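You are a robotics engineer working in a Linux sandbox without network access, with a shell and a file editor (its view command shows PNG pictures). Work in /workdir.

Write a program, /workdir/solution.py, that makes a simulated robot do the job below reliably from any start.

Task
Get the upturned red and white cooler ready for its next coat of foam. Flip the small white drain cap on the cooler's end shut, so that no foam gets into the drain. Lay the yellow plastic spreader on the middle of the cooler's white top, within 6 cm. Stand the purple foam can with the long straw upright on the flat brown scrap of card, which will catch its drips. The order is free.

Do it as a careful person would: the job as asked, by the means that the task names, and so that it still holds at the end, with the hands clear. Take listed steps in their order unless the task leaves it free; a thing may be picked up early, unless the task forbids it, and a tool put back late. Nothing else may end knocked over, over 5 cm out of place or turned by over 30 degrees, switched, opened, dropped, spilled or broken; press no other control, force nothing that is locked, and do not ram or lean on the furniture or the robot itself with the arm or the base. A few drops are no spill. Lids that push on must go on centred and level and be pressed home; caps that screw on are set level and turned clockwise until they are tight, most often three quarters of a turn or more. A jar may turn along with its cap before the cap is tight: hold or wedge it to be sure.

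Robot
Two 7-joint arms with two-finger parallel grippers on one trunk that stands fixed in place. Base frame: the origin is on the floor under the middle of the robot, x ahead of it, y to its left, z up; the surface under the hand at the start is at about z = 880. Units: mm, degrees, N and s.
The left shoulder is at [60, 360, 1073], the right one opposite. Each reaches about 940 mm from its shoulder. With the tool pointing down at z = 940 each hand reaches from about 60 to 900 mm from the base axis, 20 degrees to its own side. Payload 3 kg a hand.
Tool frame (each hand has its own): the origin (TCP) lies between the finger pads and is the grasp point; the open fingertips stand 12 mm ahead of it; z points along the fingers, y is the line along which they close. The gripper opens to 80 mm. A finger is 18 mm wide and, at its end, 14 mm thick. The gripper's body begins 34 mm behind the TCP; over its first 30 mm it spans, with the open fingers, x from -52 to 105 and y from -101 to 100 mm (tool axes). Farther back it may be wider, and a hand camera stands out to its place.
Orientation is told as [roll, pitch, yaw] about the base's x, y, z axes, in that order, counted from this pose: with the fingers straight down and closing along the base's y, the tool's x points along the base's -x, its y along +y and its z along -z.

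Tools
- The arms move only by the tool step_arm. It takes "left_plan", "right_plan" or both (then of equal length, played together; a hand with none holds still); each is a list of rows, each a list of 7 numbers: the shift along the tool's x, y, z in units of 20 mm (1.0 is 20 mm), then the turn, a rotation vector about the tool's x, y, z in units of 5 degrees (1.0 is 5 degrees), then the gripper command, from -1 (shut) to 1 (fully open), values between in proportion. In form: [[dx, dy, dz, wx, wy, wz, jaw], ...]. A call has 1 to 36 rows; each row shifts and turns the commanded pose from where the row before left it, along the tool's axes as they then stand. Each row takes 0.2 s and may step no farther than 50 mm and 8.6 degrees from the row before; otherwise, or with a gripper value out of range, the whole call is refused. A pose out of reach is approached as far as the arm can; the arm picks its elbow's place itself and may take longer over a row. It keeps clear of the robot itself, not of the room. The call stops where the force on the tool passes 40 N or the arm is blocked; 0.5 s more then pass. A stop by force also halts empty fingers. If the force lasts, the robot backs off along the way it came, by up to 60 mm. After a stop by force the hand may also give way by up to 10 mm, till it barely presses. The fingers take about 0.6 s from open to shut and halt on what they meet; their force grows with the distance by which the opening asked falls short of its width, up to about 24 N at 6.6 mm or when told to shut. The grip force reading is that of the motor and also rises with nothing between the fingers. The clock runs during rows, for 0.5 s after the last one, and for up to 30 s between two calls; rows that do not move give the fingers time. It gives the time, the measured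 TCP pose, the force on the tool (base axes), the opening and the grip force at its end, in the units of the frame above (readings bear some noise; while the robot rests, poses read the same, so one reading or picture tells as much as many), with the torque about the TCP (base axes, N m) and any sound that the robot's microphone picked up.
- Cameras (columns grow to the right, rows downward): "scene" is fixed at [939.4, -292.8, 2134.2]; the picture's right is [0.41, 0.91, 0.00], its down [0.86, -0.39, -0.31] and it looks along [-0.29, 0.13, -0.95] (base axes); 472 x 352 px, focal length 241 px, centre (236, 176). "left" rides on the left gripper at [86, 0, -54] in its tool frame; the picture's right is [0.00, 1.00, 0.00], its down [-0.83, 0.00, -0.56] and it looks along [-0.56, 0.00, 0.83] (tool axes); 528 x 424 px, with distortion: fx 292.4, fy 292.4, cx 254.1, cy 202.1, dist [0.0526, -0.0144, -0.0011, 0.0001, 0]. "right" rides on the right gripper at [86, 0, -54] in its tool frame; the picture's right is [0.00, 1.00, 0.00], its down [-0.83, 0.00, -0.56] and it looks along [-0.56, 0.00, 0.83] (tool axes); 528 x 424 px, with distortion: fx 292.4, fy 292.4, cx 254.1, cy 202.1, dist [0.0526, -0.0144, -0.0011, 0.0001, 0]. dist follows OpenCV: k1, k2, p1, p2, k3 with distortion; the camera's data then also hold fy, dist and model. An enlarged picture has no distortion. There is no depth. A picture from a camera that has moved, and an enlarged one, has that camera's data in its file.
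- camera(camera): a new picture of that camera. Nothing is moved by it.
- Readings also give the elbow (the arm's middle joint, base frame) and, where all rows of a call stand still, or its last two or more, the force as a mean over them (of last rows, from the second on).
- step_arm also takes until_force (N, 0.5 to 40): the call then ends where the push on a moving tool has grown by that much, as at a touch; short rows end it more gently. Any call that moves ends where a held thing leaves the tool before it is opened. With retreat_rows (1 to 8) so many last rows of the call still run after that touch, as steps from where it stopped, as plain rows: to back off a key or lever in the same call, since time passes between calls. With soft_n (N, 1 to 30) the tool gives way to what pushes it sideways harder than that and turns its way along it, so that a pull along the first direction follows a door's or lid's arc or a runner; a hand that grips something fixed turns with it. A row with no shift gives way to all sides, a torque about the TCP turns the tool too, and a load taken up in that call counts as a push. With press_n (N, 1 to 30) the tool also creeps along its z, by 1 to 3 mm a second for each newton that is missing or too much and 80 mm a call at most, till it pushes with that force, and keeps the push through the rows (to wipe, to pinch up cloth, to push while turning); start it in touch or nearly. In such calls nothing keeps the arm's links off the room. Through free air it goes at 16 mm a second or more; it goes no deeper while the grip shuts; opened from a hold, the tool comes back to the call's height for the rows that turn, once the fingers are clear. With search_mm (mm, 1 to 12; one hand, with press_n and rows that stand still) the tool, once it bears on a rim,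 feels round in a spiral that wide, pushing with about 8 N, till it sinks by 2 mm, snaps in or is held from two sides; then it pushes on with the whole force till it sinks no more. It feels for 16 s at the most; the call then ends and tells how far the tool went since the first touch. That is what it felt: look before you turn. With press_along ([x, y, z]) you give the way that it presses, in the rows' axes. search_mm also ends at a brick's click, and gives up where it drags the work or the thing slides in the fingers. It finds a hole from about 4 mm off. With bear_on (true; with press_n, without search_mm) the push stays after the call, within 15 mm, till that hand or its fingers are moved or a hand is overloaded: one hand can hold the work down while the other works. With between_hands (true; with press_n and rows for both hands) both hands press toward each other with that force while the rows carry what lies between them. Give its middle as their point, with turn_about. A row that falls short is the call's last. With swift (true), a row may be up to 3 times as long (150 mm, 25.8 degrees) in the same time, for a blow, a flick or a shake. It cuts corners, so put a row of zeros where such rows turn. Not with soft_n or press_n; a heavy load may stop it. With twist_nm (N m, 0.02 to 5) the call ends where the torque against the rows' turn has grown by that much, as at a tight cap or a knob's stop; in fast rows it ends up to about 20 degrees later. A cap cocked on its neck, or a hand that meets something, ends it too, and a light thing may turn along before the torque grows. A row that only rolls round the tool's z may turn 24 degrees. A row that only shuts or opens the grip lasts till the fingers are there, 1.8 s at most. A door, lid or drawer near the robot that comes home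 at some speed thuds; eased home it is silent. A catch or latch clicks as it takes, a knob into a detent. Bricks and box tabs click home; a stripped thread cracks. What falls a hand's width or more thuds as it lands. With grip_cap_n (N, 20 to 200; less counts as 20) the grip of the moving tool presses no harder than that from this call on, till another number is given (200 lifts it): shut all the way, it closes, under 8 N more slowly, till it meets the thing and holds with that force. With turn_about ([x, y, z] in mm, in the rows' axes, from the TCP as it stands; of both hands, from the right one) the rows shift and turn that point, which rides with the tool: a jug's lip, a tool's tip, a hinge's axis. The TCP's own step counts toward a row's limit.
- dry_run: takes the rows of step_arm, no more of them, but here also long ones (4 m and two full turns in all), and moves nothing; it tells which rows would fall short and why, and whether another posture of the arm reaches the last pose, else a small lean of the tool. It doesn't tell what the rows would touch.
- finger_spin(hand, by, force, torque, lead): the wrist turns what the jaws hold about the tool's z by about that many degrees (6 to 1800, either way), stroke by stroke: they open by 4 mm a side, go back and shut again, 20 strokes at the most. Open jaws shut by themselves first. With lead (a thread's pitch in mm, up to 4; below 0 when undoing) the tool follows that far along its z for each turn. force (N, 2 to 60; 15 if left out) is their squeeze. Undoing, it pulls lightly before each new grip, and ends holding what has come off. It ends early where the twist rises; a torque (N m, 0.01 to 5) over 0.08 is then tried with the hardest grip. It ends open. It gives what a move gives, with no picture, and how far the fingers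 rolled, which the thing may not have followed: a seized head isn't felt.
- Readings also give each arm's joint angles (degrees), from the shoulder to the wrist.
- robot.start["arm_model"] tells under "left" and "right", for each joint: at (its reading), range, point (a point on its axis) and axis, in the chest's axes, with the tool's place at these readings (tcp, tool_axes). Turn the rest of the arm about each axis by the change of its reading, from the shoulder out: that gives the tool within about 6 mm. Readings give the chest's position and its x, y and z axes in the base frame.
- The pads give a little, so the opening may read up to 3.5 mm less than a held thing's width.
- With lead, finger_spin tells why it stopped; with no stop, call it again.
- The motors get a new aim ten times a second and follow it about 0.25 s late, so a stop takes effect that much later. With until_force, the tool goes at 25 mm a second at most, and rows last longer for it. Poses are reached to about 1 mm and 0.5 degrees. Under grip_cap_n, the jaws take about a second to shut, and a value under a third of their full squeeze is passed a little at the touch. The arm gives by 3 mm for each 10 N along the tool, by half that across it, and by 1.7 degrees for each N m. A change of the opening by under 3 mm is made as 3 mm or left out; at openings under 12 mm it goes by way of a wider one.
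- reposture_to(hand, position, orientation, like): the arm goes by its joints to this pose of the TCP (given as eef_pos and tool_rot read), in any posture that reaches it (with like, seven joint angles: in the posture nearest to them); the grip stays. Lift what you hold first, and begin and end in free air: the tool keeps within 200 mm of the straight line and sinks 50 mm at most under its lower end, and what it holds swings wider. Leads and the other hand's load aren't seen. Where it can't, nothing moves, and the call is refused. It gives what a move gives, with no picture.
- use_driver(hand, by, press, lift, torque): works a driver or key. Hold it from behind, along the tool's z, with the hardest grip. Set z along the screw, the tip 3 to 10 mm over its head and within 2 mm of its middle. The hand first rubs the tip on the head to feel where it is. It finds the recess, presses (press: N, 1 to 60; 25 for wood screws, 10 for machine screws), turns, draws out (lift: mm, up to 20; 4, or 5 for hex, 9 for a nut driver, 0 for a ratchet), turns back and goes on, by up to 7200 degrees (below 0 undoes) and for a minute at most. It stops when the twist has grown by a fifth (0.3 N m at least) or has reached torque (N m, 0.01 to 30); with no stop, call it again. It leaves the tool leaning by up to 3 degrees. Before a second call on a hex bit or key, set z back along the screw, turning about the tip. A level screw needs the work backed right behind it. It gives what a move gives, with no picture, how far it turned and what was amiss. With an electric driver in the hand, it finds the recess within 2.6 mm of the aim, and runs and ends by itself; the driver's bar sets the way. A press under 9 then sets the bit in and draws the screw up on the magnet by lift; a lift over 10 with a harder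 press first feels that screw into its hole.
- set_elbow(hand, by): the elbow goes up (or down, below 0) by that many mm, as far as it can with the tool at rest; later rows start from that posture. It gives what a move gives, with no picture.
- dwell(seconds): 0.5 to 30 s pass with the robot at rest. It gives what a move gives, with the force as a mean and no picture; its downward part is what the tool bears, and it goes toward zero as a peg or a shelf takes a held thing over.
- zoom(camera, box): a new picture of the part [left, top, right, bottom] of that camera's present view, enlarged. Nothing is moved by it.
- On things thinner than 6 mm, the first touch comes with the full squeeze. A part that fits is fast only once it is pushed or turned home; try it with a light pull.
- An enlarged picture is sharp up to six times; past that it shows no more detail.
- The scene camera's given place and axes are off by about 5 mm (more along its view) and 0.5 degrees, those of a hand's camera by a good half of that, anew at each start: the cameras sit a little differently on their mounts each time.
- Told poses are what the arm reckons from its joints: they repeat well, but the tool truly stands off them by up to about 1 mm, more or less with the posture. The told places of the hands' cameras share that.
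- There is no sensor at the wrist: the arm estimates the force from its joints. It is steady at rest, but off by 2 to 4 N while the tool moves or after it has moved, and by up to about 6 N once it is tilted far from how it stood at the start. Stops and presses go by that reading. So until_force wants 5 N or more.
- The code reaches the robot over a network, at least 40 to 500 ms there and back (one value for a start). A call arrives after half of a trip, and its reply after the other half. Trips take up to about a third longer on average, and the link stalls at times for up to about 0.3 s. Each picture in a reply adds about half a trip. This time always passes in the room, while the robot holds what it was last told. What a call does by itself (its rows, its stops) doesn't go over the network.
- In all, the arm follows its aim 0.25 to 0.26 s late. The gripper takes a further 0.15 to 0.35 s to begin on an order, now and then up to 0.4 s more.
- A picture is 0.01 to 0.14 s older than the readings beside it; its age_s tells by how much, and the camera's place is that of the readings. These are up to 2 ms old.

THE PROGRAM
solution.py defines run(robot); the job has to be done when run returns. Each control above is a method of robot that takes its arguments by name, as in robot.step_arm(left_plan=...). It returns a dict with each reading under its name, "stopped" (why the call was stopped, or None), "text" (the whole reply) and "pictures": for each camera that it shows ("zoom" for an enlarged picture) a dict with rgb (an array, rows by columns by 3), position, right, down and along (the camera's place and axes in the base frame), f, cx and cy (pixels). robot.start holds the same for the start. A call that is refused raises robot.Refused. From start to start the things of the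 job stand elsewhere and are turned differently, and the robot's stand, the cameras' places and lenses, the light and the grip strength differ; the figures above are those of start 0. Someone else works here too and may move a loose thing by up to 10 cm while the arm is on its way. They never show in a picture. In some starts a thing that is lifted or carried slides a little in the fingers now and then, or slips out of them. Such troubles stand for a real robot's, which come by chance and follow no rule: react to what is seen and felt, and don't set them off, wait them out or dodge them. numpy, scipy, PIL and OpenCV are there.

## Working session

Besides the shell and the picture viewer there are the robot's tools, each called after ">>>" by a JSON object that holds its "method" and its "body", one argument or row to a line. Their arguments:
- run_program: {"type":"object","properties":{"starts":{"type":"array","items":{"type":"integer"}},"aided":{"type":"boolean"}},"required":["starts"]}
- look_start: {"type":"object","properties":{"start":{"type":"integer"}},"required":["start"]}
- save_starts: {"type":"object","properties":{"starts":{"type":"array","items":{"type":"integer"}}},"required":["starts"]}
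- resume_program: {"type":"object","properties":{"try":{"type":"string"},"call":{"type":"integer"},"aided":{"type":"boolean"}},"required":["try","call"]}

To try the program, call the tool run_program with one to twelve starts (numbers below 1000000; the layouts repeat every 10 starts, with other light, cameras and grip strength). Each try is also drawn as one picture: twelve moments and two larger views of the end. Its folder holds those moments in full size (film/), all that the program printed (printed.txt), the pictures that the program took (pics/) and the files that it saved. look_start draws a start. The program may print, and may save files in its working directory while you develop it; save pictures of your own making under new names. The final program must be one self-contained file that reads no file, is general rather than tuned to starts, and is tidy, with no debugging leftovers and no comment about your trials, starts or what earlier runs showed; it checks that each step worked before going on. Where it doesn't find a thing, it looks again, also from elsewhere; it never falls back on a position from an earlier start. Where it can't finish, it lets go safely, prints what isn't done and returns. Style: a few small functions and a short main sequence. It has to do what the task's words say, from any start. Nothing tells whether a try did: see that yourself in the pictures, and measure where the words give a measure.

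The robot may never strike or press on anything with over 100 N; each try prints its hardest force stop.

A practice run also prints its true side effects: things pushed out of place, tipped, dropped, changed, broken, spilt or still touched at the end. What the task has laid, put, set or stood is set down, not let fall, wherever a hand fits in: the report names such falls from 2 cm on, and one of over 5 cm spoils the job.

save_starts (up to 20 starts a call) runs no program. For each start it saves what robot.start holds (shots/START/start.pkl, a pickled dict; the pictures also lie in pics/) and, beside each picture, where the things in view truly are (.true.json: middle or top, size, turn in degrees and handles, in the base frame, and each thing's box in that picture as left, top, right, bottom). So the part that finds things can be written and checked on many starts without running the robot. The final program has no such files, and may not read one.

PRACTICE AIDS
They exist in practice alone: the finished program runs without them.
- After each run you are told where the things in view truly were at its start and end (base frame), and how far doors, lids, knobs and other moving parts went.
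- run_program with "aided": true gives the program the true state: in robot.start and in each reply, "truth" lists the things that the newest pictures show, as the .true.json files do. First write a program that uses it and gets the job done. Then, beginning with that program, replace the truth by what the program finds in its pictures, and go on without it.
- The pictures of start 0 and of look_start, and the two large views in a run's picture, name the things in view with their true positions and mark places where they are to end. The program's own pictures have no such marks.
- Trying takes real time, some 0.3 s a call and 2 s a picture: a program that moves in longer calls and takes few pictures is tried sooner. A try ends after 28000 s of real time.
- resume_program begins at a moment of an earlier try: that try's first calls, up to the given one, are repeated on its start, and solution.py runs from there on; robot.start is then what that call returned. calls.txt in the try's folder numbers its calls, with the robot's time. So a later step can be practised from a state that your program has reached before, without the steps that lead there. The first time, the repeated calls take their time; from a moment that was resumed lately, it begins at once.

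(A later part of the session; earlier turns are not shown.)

>>> {"method": "run_program", "body": {
  "starts": [200,201,202,203,204,205,206,207,208,209,210,211]
}}

```text
start 200: the program ran to its end; ended at 192 s after 92 calls; force stops 0; side effects: none; picture: runs/016_start200/film.png
truly, at the start (base frame, mm): drain cap middle [562.0, 84.0, 1132.0], turned to 132.0 degrees (shut 0.0, open 140.0); plastic spreader middle [521.0, -327.0, 884.0], turned 120.0 degrees; steel-belted cooler middle [819.0, -115.0, 1052.0], turned 106.0 degrees; expanding foam can middle [629.0, 290.0, 987.0], turned 8.0 degrees; scrap card middle [530.0, 237.0, 881.0], turned -81.0 degrees; straw tip middle [539.0, 278.0, 1218.0], slid to 0.0 (shut 0.0, open 8.0); foam trigger middle [611.0, 288.0, 1133.0], slid to -0.0 (shut 0.0, open 4.0)
truly, at the end (base frame, mm): drain cap middle [577.0, 66.0, 1130.0], turned to -0.0 degrees (shut 0.0, open 140.0); plastic spreader middle [810.0, -122.0, 1198.0], turned -180.0 degrees; steel-belted cooler middle [820.0, -114.0, 1052.0], turned 106.0 degrees; expanding foam can middle [531.0, 231.0, 989.0], turned -15.0 degrees; scrap card middle [530.0, 237.0, 881.0], turned -81.0 degrees; straw tip middle [444.0, 255.0, 1221.0], slid to 0.0 (shut 0.0, open 8.0)
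truly, parts that move: drain cap turns from 0 (shut) to 140 (open) degrees: 132 at the start, -0 to 132 on the way, -0 at the end; straw tip slides from 0 (shut) to 8 (open) mm: 0 at the start, 0 to 0 on the way, 0 at the end; foam trigger slides from 0 (shut) to 4 (open) mm: -0 at the start, -0 to -0 on the way, -0 at the end; drain end carrying handle turns from 0 (shut) to 168 (open) degrees: -0 at the start, -0 to -0 on the way, -0 at the end; cooler lid turns from 0 (shut) to 100 (open) degrees: -0 at the start, -0 to -0 on the way, -0 at the end; plain end carrying handle turns from 0 (shut) to 168 (open) degrees: -0 at the start, -0 to -0 on the way, -0 at the end; cleaner spray bottle trigger turns from 0 (shut) to 20 (open) degrees: -0 at the start, -0 to -0 on the way, -0 at the end
All done.

start 201: the program ran to its end; ended at 176 s after 91 calls; force stops 0; side effects: none; picture: runs/016_start201/film.png
truly, at the start (base frame, mm): drain cap middle [462.0, 84.0, 1132.0], turned to 132.0 degrees (shut 0.0, open 140.0); plastic spreader middle [431.0, -86.0, 884.0], turned 96.0 degrees; steel-belted cooler middle [719.0, -115.0, 1052.0], turned 106.0 degrees; expanding foam can middle [415.0, 300.0, 987.0], turned -91.0 degrees; scrap card middle [516.0, 319.0, 881.0], turned 89.0 degrees; straw tip middle [417.0, 390.0, 1218.0], slid to 0.0 (shut 0.0, open 8.0); foam trigger middle [415.0, 318.0, 1133.0], slid to -0.0 (shut 0.0, open 4.0)
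truly, at the end (base frame, mm): drain cap middle [476.0, 64.0, 1130.0], turned to -0.0 degrees (shut 0.0, open 140.0); plastic spreader middle [705.0, -120.0, 1198.0], turned 1.0 degrees; steel-belted cooler middle [719.0, -114.0, 1052.0], turned 106.0 degrees; expanding foam can middle [521.0, 316.0, 989.0], turned -89.0 degrees; scrap card middle [516.0, 319.0, 881.0], turned 89.0 degrees; straw tip middle [519.0, 406.0, 1221.0], slid to 0.0 (shut 0.0, open 8.0); lid middle [440.0, 670.0, 953.0], turned 90.0 degrees; foam trigger middle [521.0, 334.0, 1135.0], slid to -0.0 (shut 0.0, open 4.0)
truly, parts that move: drain cap turns from 0 (shut) to 140 (open) degrees: 132 at the start, -0 to 132 on the way, -0 at the end; straw tip slides from 0 (shut) to 8 (open) mm: 0 at the start, 0 to 0 on the way, 0 at the end; foam trigger slides from 0 (shut) to 4 (open) mm: -0 at the start, -0 to -0 on the way, -0 at the end; drain end carrying handle turns from 0 (shut) to 168 (open) degrees: -0 at the start, -0 to -0 on the way, -0 at the end; cooler lid turns from 0 (shut) to 100 (open) degrees: -0 at the start, -0 to -0 on the way, -0 at the end; cleaner spray bottle trigger turns from 0 (shut) to 20 (open) degrees: -0 at the start, -0 to -0 on the way, -0 at the end
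All done.

start 202: the program ran to its end; ended at 154 s after 83 calls; force stops 0; side effects: none; picture: runs/016_start202/film.png
truly, at the start (base frame, mm): drain cap middle [612.0, 34.0, 1132.0], turned to 132.0 degrees (shut 0.0, open 140.0); plastic spreader middle [610.0, -262.0, 884.0], turned 158.0 degrees; steel-belted cooler middle [869.0, -165.0, 1052.0], turned 106.0 degrees; expanding foam can middle [576.0, 295.0, 987.0], turned 160.0 degrees; scrap card middle [609.0, 161.0, 881.0], turned -81.0 degrees; straw tip middle [661.0, 264.0, 1218.0], slid to 0.0 (shut 0.0, open 8.0)
truly, at the end (base frame, mm): drain cap middle [626.0, 14.0, 1130.0], turned to -0.0 degrees (shut 0.0, open 140.0); plastic spreader middle [855.0, -167.0, 1198.0], turned -180.0 degrees; steel-belted cooler middle [869.0, -164.0, 1052.0], turned 106.0 degrees; expanding foam can middle [611.0, 158.0, 989.0], turned 141.0 degrees; scrap card middle [609.0, 161.0, 881.0], turned -81.0 degrees; lid middle [590.0, 620.0, 953.0], turned 90.0 degrees; straw tip middle [682.0, 101.0, 1221.0], slid to 0.0 (shut 0.0, open 8.0)
truly, parts that move: drain cap turns from 0 (shut) to 140 (open) degrees: 132 at the start, -0 to 132 on the way, -0 at the end; straw tip slides from 0 (shut) to 8 (open) mm: 0 at the start, 0 to 0 on the way, 0 at the end; foam trigger slides from 0 (shut) to 4 (open) mm: -0 at the start, -0 to -0 on the way, -0 at the end; drain end carrying handle turns from 0 (shut) to 168 (open) degrees: -0 at the start, -0 to -0 on the way, -0 at the end; cooler lid turns from 0 (shut) to 100 (open) degrees: -0 at the start, -0 to -0 on the way, -0 at the end; cleaner spray bottle trigger turns from 0 (shut) to 20 (open) degrees: -0 at the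 start, -0 to -0 on the way, -0 at the end
All done.

start 203: the program ran to its end; ended at 197 s after 93 calls; force stops 0; side effects: none; picture: runs/016_start203/film.png
truly, at the start (base frame, mm): drain cap middle [512.0, 234.0, 1132.0], turned to 132.0 degrees (shut 0.0, open 140.0); plastic spreader middle [474.0, -145.0, 884.0], turned -46.0 degrees; steel-belted cooler middle [769.0, 35.0, 1052.0], turned 106.0 degrees; expanding foam can middle [451.0, 404.0, 987.0], turned 73.0 degrees; scrap card middle [491.0, 221.0, 881.0], turned -67.0 degrees; straw tip middle [425.0, 317.0, 1218.0], slid to 0.0 (shut 0.0, open 8.0); foam trigger middle [446.0, 387.0, 1133.0], slid to -0.0 (shut 0.0, open 4.0)
truly, at the end (base frame, mm): drain cap middle [526.0, 214.0, 1130.0], turned to -0.0 degrees (shut 0.0, open 140.0); plastic spreader middle [755.0, 30.0, 1198.0], turned 19.0 degrees; steel-belted cooler middle [769.0, 36.0, 1052.0], turned 106.0 degrees; expanding foam can middle [492.0, 217.0, 989.0], turned 54.0 degrees; scrap card middle [491.0, 221.0, 881.0], turned -67.0 degrees; straw tip middle [440.0, 143.0, 1221.0], slid to 0.0 (shut 0.0, open 8.0); foam trigger middle [482.0, 202.0, 1135.0], slid to -0.0 (shut 0.0, open 4.0)
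truly, parts that move: drain cap turns from 0 (shut) to 140 (open) degrees: 132 at the start, -0 to 132 on the way, -0 at the end; straw tip slides from 0 (shut) to 8 (open) mm: 0 at the start, 0 to 0 on the way, 0 at the end; foam trigger slides from 0 (shut) to 4 (open) mm: -0 at the start, -0 to -0 on the way, -0 at the end; drain end carrying handle turns from 0 (shut) to 168 (open) degrees: -0 at the start, -0 to -0 on the way, -0 at the end; cooler lid turns from 0 (shut) to 100 (open) degrees: -0 at the start, -0 to -0 on the way, -0 at the end; plain end carrying handle turns from 0 (shut) to 168 (open) degrees: -0 at the start, -0 to -0 on the way, -0 at the end
All done.

start 204: the program ran to its end; ended at 178 s after 112 calls; force stops 0; side effects: none; picture: runs/016_start204/film.png
truly, at the start (base frame, mm): drain cap middle [512.0, 34.0, 1132.0], turned to 132.0 degrees (shut 0.0, open 140.0); plastic spreader middle [481.0, -207.0, 884.0], turned -92.0 degrees; steel-belted cooler middle [769.0, -165.0, 1052.0], turned 106.0 degrees; expanding foam can middle [523.0, 316.0, 987.0], turned -34.0 degrees; scrap card middle [544.0, 155.0, 881.0], turned 172.0 degrees; straw tip middle [448.0, 366.0, 1218.0], slid to 0.0 (shut 0.0, open 8.0); foam trigger middle [508.0, 326.0, 1133.0], slid to -0.0 (shut 0.0, open 4.0)
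truly, at the end (base frame, mm): drain cap middle [527.0, 16.0, 1130.0], turned to -0.0 degrees (shut 0.0, open 140.0); plastic spreader middle [755.0, -168.0, 1198.0], turned -5.0 degrees; steel-belted cooler middle [770.0, -164.0, 1052.0], turned 106.0 degrees; expanding foam can middle [547.0, 149.0, 989.0], turned -75.0 degrees; scrap card middle [544.0, 155.0, 881.0], turned 172.0 degrees; cleaner spray bottle trigger middle [510.0, 741.0, 1060.0], turned to -0.0 degrees (shut 0.0, open 20.0); lid middle [490.0, 620.0, 953.0], turned 90.0 degrees
truly, parts that move: drain cap turns from 0 (shut) to 140 (open) degrees: 132 at the start, -0 to 132 on the way, -0 at the end; straw tip slides from 0 (shut) to 8 (open) mm: 0 at the start, 0 to 0 on the way, 0 at the end; foam trigger slides from 0 (shut) to 4 (open) mm: -0 at the start, -0 to -0 on the way, -0 at the end; cleaner spray bottle trigger turns from 0 (shut) to 20 (open) degrees: -0 at the start, -0 to -0 on the way, -0 at the end; drain end carrying handle turns from 0 (shut) to 168 (open) degrees: -0 at the start, -0 to -0 on the way, -0 at the end; cooler lid turns from 0 (shut) to 100 (open) degrees: -0 at the start, -0 to -0 on the way, -0 at the end
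All done.

start 205: the program ran to its end; ended at 197 s after 105 calls; force stops 0; side effects: none; picture: runs/016_start205/film.png
truly, at the start (base frame, mm): drain cap middle [362.0, 84.0, 1132.0], turned to 132.0 degrees (shut 0.0, open 140.0); plastic spreader middle [342.0, -131.0, 884.0], turned -53.0 degrees; steel-belted cooler middle [619.0, -115.0, 1052.0], turned 106.0 degrees; expanding foam can middle [384.0, 352.0, 987.0], turned 157.0 degrees; scrap card middle [383.0, 233.0, 881.0], turned 150.0 degrees; straw tip middle [467.0, 317.0, 1218.0], slid to 0.0 (shut 0.0, open 8.0); foam trigger middle [401.0, 345.0, 1133.0], slid to -0.0 (shut 0.0, open 4.0)
truly, at the end (base frame, mm): drain cap middle [376.0, 64.0, 1130.0], turned to -0.0 degrees (shut 0.0, open 140.0); plastic spreader middle [606.0, -119.0, 1198.0], turned -34.0 degrees; steel-belted cooler middle [619.0, -114.0, 1052.0], turned 106.0 degrees; expanding foam can middle [384.0, 232.0, 989.0], turned 133.0 degrees; scrap card middle [383.0, 233.0, 881.0], turned 150.0 degrees; lid middle [340.0, 670.0, 953.0], turned 90.0 degrees
truly, parts that move: drain cap turns from 0 (shut) to 140 (open) degrees: 132 at the start, -0 to 132 on the way, -0 at the end; straw tip slides from 0 (shut) to 8 (open) mm: 0 at the start, 0 to 0 on the way, 0 at the end; foam trigger slides from 0 (shut) to 4 (open) mm: -0 at the start, -0 to -0 on the way, -0 at the end; cleaner spray bottle trigger turns from 0 (shut) to 20 (open) degrees: -0 at the start, -0 to -0 on the way, -0 at the end; drain end carrying handle turns from 0 (shut) to 168 (open) degrees: -0 at the start, -0 to -0 on the way, -0 at the end; cooler lid turns from 0 (shut) to 100 (open) degrees: -0 at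 the start, -0 to -0 on the way, -0 at the end; cooler latch turns from 0 (shut) to 90 (open) degrees: -0 at the start, -0 to -0 on the way, -0 at the end
All done.

start 206: the program ran to its end; ended at 195 s after 94 calls; force stops 0; side effects: none; picture: runs/016_start206/film.png
truly, at the start (base frame, mm): drain cap middle [412.0, 135.0, 1132.0], turned to 132.0 degrees (shut 0.0, open 140.0); plastic spreader middle [378.0, -237.0, 884.0], turned -37.0 degrees; steel-belted cooler middle [669.0, -64.0, 1052.0], turned 106.0 degrees; expanding foam can middle [388.0, 377.0, 987.0], turned -113.0 degrees; scrap card middle [384.0, 217.0, 881.0], turned 110.0 degrees; straw tip middle [424.0, 460.0, 1218.0], slid to 0.0 (shut 0.0, open 8.0); foam trigger middle [395.0, 394.0, 1133.0], slid to -0.0 (shut 0.0, open 4.0)
truly, at the end (base frame, mm): drain cap middle [426.0, 114.0, 1130.0], turned to -0.0 degrees (shut 0.0, open 140.0); plastic spreader middle [654.0, -66.0, 1198.0], turned -70.0 degrees; steel-belted cooler middle [669.0, -64.0, 1052.0], turned 106.0 degrees; expanding foam can middle [383.0, 215.0, 989.0], turned -119.0 degrees; scrap card middle [384.0, 217.0, 881.0], turned 110.0 degrees; straw tip middle [426.0, 295.0, 1221.0], slid to 0.0 (shut 0.0, open 8.0); foam trigger middle [392.0, 231.0, 1135.0], slid to -0.0 (shut 0.0, open 4.0); lid middle [390.0, 720.0, 953.0], turned 90.0 degrees
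truly, parts that move: drain cap turns from 0 (shut) to 140 (open) degrees: 132 at the start, -0 to 132 on the way, -0 at the end; straw tip slides from 0 (shut) to 8 (open) mm: 0 at the start, 0 to 0 on the way, 0 at the end; foam trigger slides from 0 (shut) to 4 (open) mm: -0 at the start, -0 to -0 on the way, -0 at the end; drain end carrying handle turns from 0 (shut) to 168 (open) degrees: -0 at the start, -0 to -0 on the way, -0 at the end; cooler lid turns from 0 (shut) to 100 (open) degrees: -0 at the start, -0 to -0 on the way, -0 at the end; cleaner spray bottle trigger turns from 0 (shut) to 20 (open) degrees: -0 at the start, -0 to -0 on the way, -0 at the end
All done.

start 207: the program ran to its end; ended at 212 s after 105 calls; force stops 0; side effects: none; picture: runs/016_start207/film.png
truly, at the start (base frame, mm): drain cap middle [462.0, 185.0, 1132.0], turned to 132.0 degrees (shut 0.0, open 140.0); plastic spreader middle [421.0, -152.0, 884.0], turned 68.0 degrees; steel-belted cooler middle [719.0, -14.0, 1052.0], turned 106.0 degrees; expanding foam can middle [447.0, 487.0, 987.0], turned 174.0 degrees; scrap card middle [413.0, 277.0, 881.0], turned -1.0 degrees; straw tip middle [537.0, 478.0, 1218.0], slid to 0.0 (shut 0.0, open 8.0); foam trigger middle [465.0, 485.0, 1133.0], slid to -0.0 (shut 0.0, open 4.0)
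truly, at the end (base frame, mm): drain cap middle [477.0, 166.0, 1130.0], turned to -0.0 degrees (shut 0.0, open 140.0); plastic spreader middle [703.0, -18.0, 1198.0], turned -148.0 degrees; steel-belted cooler middle [720.0, -13.0, 1052.0], turned 106.0 degrees; expanding foam can middle [407.0, 278.0, 989.0], turned 152.0 degrees; scrap card middle [413.0, 277.0, 881.0], turned -1.0 degrees; foam trigger middle [423.0, 270.0, 1135.0], slid to -0.0 (shut 0.0, open 4.0); straw tip middle [487.0, 236.0, 1221.0], slid to 0.0 (shut 0.0, open 8.0)
truly, parts that move: drain cap turns from 0 (shut) to 140 (open) degrees: 132 at the start, -0 to 132 on the way, -0 at the end; straw tip slides from 0 (shut) to 8 (open) mm: 0 at the start, 0 to 0 on the way, 0 at the end; foam trigger slides from 0 (shut) to 4 (open) mm: -0 at the start, -0 to -0 on the way, -0 at the end; cleaner spray bottle trigger turns from 0 (shut) to 20 (open) degrees: -0 at the start, -0 to -0 on the way, -0 at the end; drain end carrying handle turns from 0 (shut) to 168 (open) degrees: -0 at the start, -0 to -0 on the way, -0 at the end; cooler lid turns from 0 (shut) to 100 (open) degrees: -0 at the start, -0 to -0 on the way, -0 at the end; cooler latch turns from 0 (shut) to 90 (open) degrees: -0 at the start, -0 to -0 on the way, -0 at the end
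All done.

start 208: the program ran to its end; ended at 171 s after 94 calls; force stops 0; side effects: none; picture: runs/016_start208/film.png
truly, at the start (base frame, mm): drain cap middle [512.0, 34.0, 1132.0], turned to 132.0 degrees (shut 0.0, open 140.0); plastic spreader middle [483.0, -311.0, 884.0], turned 173.0 degrees; steel-belted cooler middle [769.0, -165.0, 1052.0], turned 106.0 degrees; expanding foam can middle [456.0, 194.0, 987.0], turned -174.0 degrees; scrap card middle [538.0, 295.0, 881.0], turned -175.0 degrees; straw tip middle [546.0, 203.0, 1218.0], slid to 0.0 (shut 0.0, open 8.0); foam trigger middle [474.0, 196.0, 1133.0], slid to -0.0 (shut 0.0, open 4.0)
truly, at the end (base frame, mm): drain cap middle [527.0, 15.0, 1130.0], turned to -0.0 degrees (shut 0.0, open 140.0); plastic spreader middle [762.0, -167.0, 1198.0], turned -24.0 degrees; steel-belted cooler middle [770.0, -164.0, 1052.0], turned 106.0 degrees; expanding foam can middle [541.0, 294.0, 989.0], turned 166.0 degrees; scrap card middle [538.0, 295.0, 881.0], turned -175.0 degrees; lid middle [490.0, 620.0, 953.0], turned 90.0 degrees; cleaner spray bottle middle [500.0, 770.0, 992.0], turned 110.0 degrees
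truly, parts that move: drain cap turns from 0 (shut) to 140 (open) degrees: 132 at the start, -0 to 132 on the way, -0 at the end; straw tip slides from 0 (shut) to 8 (open) mm: 0 at the start, 0 to 0 on the way, 0 at the end; foam trigger slides from 0 (shut) to 4 (open) mm: -0 at the start, -0 to -0 on the way, -0 at the end; cleaner spray bottle trigger turns from 0 (shut) to 20 (open) degrees: -0 at the start, -0 to -0 on the way, -0 at the end; drain end carrying handle turns from 0 (shut) to 168 (open) degrees: -0 at the start, -0 to -0 on the way, -0 at the end; cooler lid turns from 0 (shut) to 100 (open) degrees: -0 at the start, -0 to -0 on the way, -0 at the end; plain end carrying handle turns from 0 (shut) to 168 (open) degrees: -0 at the start, -0 to -0 on the way, -0 at the end
All done.

start 209: the program ran to its end; ended at 158 s after 86 calls; force stops 0; side effects: none; picture: runs/016_start209/film.png
truly, at the start (base frame, mm): drain cap middle [462.0, 184.0, 1132.0], turned to 132.0 degrees (shut 0.0, open 140.0); plastic spreader middle [409.0, -159.0, 884.0], turned -107.0 degrees; steel-belted cooler middle [719.0, -15.0, 1052.0], turned 106.0 degrees; expanding foam can middle [492.0, 463.0, 987.0], turned 145.0 degrees; scrap card middle [434.0, 318.0, 881.0], turned -40.0 degrees; straw tip middle [566.0, 411.0, 1218.0], slid to 0.0 (shut 0.0, open 8.0); foam trigger middle [507.0, 453.0, 1133.0], slid to -0.0 (shut 0.0, open 4.0)
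truly, at the end (base frame, mm): drain cap middle [478.0, 166.0, 1130.0], turned to -0.0 degrees (shut 0.0, open 140.0); plastic spreader middle [720.0, -20.0, 1198.0], turned -3.0 degrees; steel-belted cooler middle [720.0, -14.0, 1052.0], turned 106.0 degrees; expanding foam can middle [434.0, 318.0, 989.0], turned 140.0 degrees; scrap card middle [434.0, 318.0, 881.0], turned -40.0 degrees; foam trigger middle [448.0, 306.0, 1135.0], slid to -0.0 (shut 0.0, open 4.0); lid middle [440.0, 770.0, 953.0], turned 90.0 degrees
truly, parts that move: drain cap turns from 0 (shut) to 140 (open) degrees: 132 at the start, -0 to 132 on the way, -0 at the end; straw tip slides from 0 (shut) to 8 (open) mm: 0 at the start, 0 to 0 on the way, 0 at the end; foam trigger slides from 0 (shut) to 4 (open) mm: -0 at the start, -0 to -0 on the way, -0 at the end; cleaner spray bottle trigger turns from 0 (shut) to 20 (open) degrees: -0 at the start, -0 to -0 on the way, -0 at the end; drain end carrying handle turns from 0 (shut) to 168 (open) degrees: -0 at the start, -0 to -0 on the way, -0 at the end; cooler lid turns from 0 (shut) to 100 (open) degrees: -0 at the start, -0 to -0 on the way, -0 at the end; cooler latch turns from 0 (shut) to 90 (open) degrees: -0 at the start, -0 to -0 on the way, -0 at the end
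All done.

start 210: the program ran to its end; ended at 228 s after 123 calls; force stops 0; side effects: none; picture: runs/016_start210/film.png
truly, at the start (base frame, mm): drain cap middle [562.0, 84.0, 1132.0], turned to 132.0 degrees (shut 0.0, open 140.0); plastic spreader middle [521.0, -327.0, 884.0], turned 120.0 degrees; steel-belted cooler middle [819.0, -115.0, 1052.0], turned 106.0 degrees; expanding foam can middle [629.0, 290.0, 987.0], turned 8.0 degrees; scrap card middle [530.0, 237.0, 881.0], turned -81.0 degrees; straw tip middle [539.0, 278.0, 1218.0], slid to 0.0 (shut 0.0, open 8.0); foam trigger middle [611.0, 288.0, 1133.0], slid to -0.0 (shut 0.0, open 4.0)
truly, at the end (base frame, mm): drain cap middle [576.0, 64.0, 1130.0], turned to -0.0 degrees (shut 0.0, open 140.0); plastic spreader middle [803.0, -115.0, 1198.0], turned -156.0 degrees; steel-belted cooler middle [819.0, -114.0, 1052.0], turned 106.0 degrees; expanding foam can middle [530.0, 237.0, 989.0], turned -14.0 degrees; scrap card middle [530.0, 237.0, 881.0], turned -81.0 degrees; straw tip middle [442.0, 258.0, 1221.0], slid to 0.0 (shut 0.0, open 8.0); lid middle [540.0, 670.0, 953.0], turned 90.0 degrees
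truly, parts that move: drain cap turns from 0 (shut) to 140 (open) degrees: 132 at the start, -0 to 132 on the way, -0 at the end; straw tip slides from 0 (shut) to 8 (open) mm: 0 at the start, 0 to 0 on the way, 0 at the end; foam trigger slides from 0 (shut) to 4 (open) mm: -0 at the start, -0 to -0 on the way, -0 at the end; cleaner spray bottle trigger turns from 0 (shut) to 20 (open) degrees: -0 at the start, -0 to -0 on the way, -0 at the end; drain end carrying handle turns from 0 (shut) to 168 (open) degrees: -0 at the start, -0 to -0 on the way, -0 at the end; cooler lid turns from 0 (shut) to 100 (open) degrees: -0 at the start, -0 to -0 on the way, -0 at the end; plain end carrying handle turns from 0 (shut) to 168 (open) degrees: -0 at the start, -0 to -0 on the way, -0 at the end; tool case lid turns from 0 (shut) to 105 (open) degrees: -0 at the start, -0 to -0 on the way, -0 at the end
Trying to lay the spreader on the cooler: the right arm didn't get there (stopped in row 4 (right hand): the held thing left the tool; the commanded pose is now the measured one)
Trying to lay the spreader on the cooler: the right arm didn't get there (stopped in row 4 (right hand): the held thing left the tool; the commanded pose is now the measured one)
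All done.

start 211: the program ran to its end; ended at 154 s after 90 calls; force stops 0; side effects: none; picture: runs/016_start211/film.png
truly, at the start (base frame, mm): drain cap middle [462.0, 84.0, 1132.0], turned to 132.0 degrees (shut 0.0, open 140.0); plastic spreader middle [431.0, -86.0, 884.0], turned 96.0 degrees; steel-belted cooler middle [719.0, -115.0, 1052.0], turned 106.0 degrees; expanding foam can middle [415.0, 300.0, 987.0], turned -91.0 degrees; scrap card middle [516.0, 319.0, 881.0], turned 89.0 degrees; straw tip middle [417.0, 390.0, 1218.0], slid to 0.0 (shut 0.0, open 8.0); foam trigger middle [415.0, 318.0, 1133.0], slid to -0.0 (shut 0.0, open 4.0)
truly, at the end (base frame, mm): drain cap middle [476.0, 64.0, 1130.0], turned to -0.0 degrees (shut 0.0, open 140.0); plastic spreader middle [720.0, -113.0, 1198.0], turned 64.0 degrees; steel-belted cooler middle [719.0, -114.0, 1052.0], turned 106.0 degrees; expanding foam can middle [516.0, 322.0, 989.0], turned -93.0 degrees; scrap card middle [516.0, 319.0, 881.0], turned 89.0 degrees; straw tip middle [521.0, 413.0, 1221.0], slid to 0.0 (shut 0.0, open 8.0); foam trigger middle [517.0, 341.0, 1135.0], slid to -0.0 (shut 0.0, open 4.0); lid middle [440.0, 670.0, 953.0], turned 90.0 degrees
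truly, parts that move: drain cap turns from 0 (shut) to 140 (open) degrees: 132 at the start, -0 to 132 on the way, -0 at the end; straw tip slides from 0 (shut) to 8 (open) mm: 0 at the start, 0 to 0 on the way, 0 at the end; foam trigger slides from 0 (shut) to 4 (open) mm: -0 at the start, -0 to -0 on the way, -0 at the end; cleaner spray bottle trigger turns from 0 (shut) to 20 (open) degrees: -0 at the start, -0 to -0 on the way, -0 at the end; drain end carrying handle turns from 0 (shut) to 168 (open) degrees: -0 at the start, -0 to -0 on the way, -0 at the end; cooler lid turns from 0 (shut) to 100 (open) degrees: -0 at the start, -0 to -0 on the way, -0 at the end; plain end carrying handle turns from 0 (shut) to 168 (open) degrees: -0 at the start, -0 to -0 on the way, -0 at the end
All done.
```

```bash
cd /workdir; python - <<'E'
import numpy as np
sp=[(810,-122,820,-114),(705,-120,719,-114),(855,-167,869,-164),(755,30,769,36),(755,-168,770,-164),(606,-119,619,-114),(654,-66,669,-64),(703,-18,720,-13),(762,-167,770,-164),(720,-20,720,-14),(803,-115,819,-114),(720,-113,719,-114)]
cn=[(531,231,530,237,-81),(521,316,516,319,89),(611,158,609,161,-81),(492,217,491,221,-67),(547,149,544,155,172),(384,232,383,233,150),(383,215,384,217,110),(407,278,413,277,-1),(541,294,538,295,-175),(434,318,434,318,-40),(530,237,530,237,-81),(516,322,516,319,89)]
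print([round(np.hypot(a-c,b-d)) for a,b,c,d in sp])
for a,b,c,d,y in cn:
    y=np.radians(y); print((round((a-c)*np.cos(y)+(b-d)*np.sin(y)),round(-(a-c)*np.sin(y)+(b-d)*np.cos(y))),end=' ')
E
```

```text
[13, 15, 14, 15, 16, 14, 15, 18, 9, 6, 16, 1]
(6, 0) (-3, -5) (3, 2) (4, -1) (-4, 6) (-1, 0) (-2, 2) (-6, 1) (-3, 1) (0, 0) (0, 0) (3, 0) 
```

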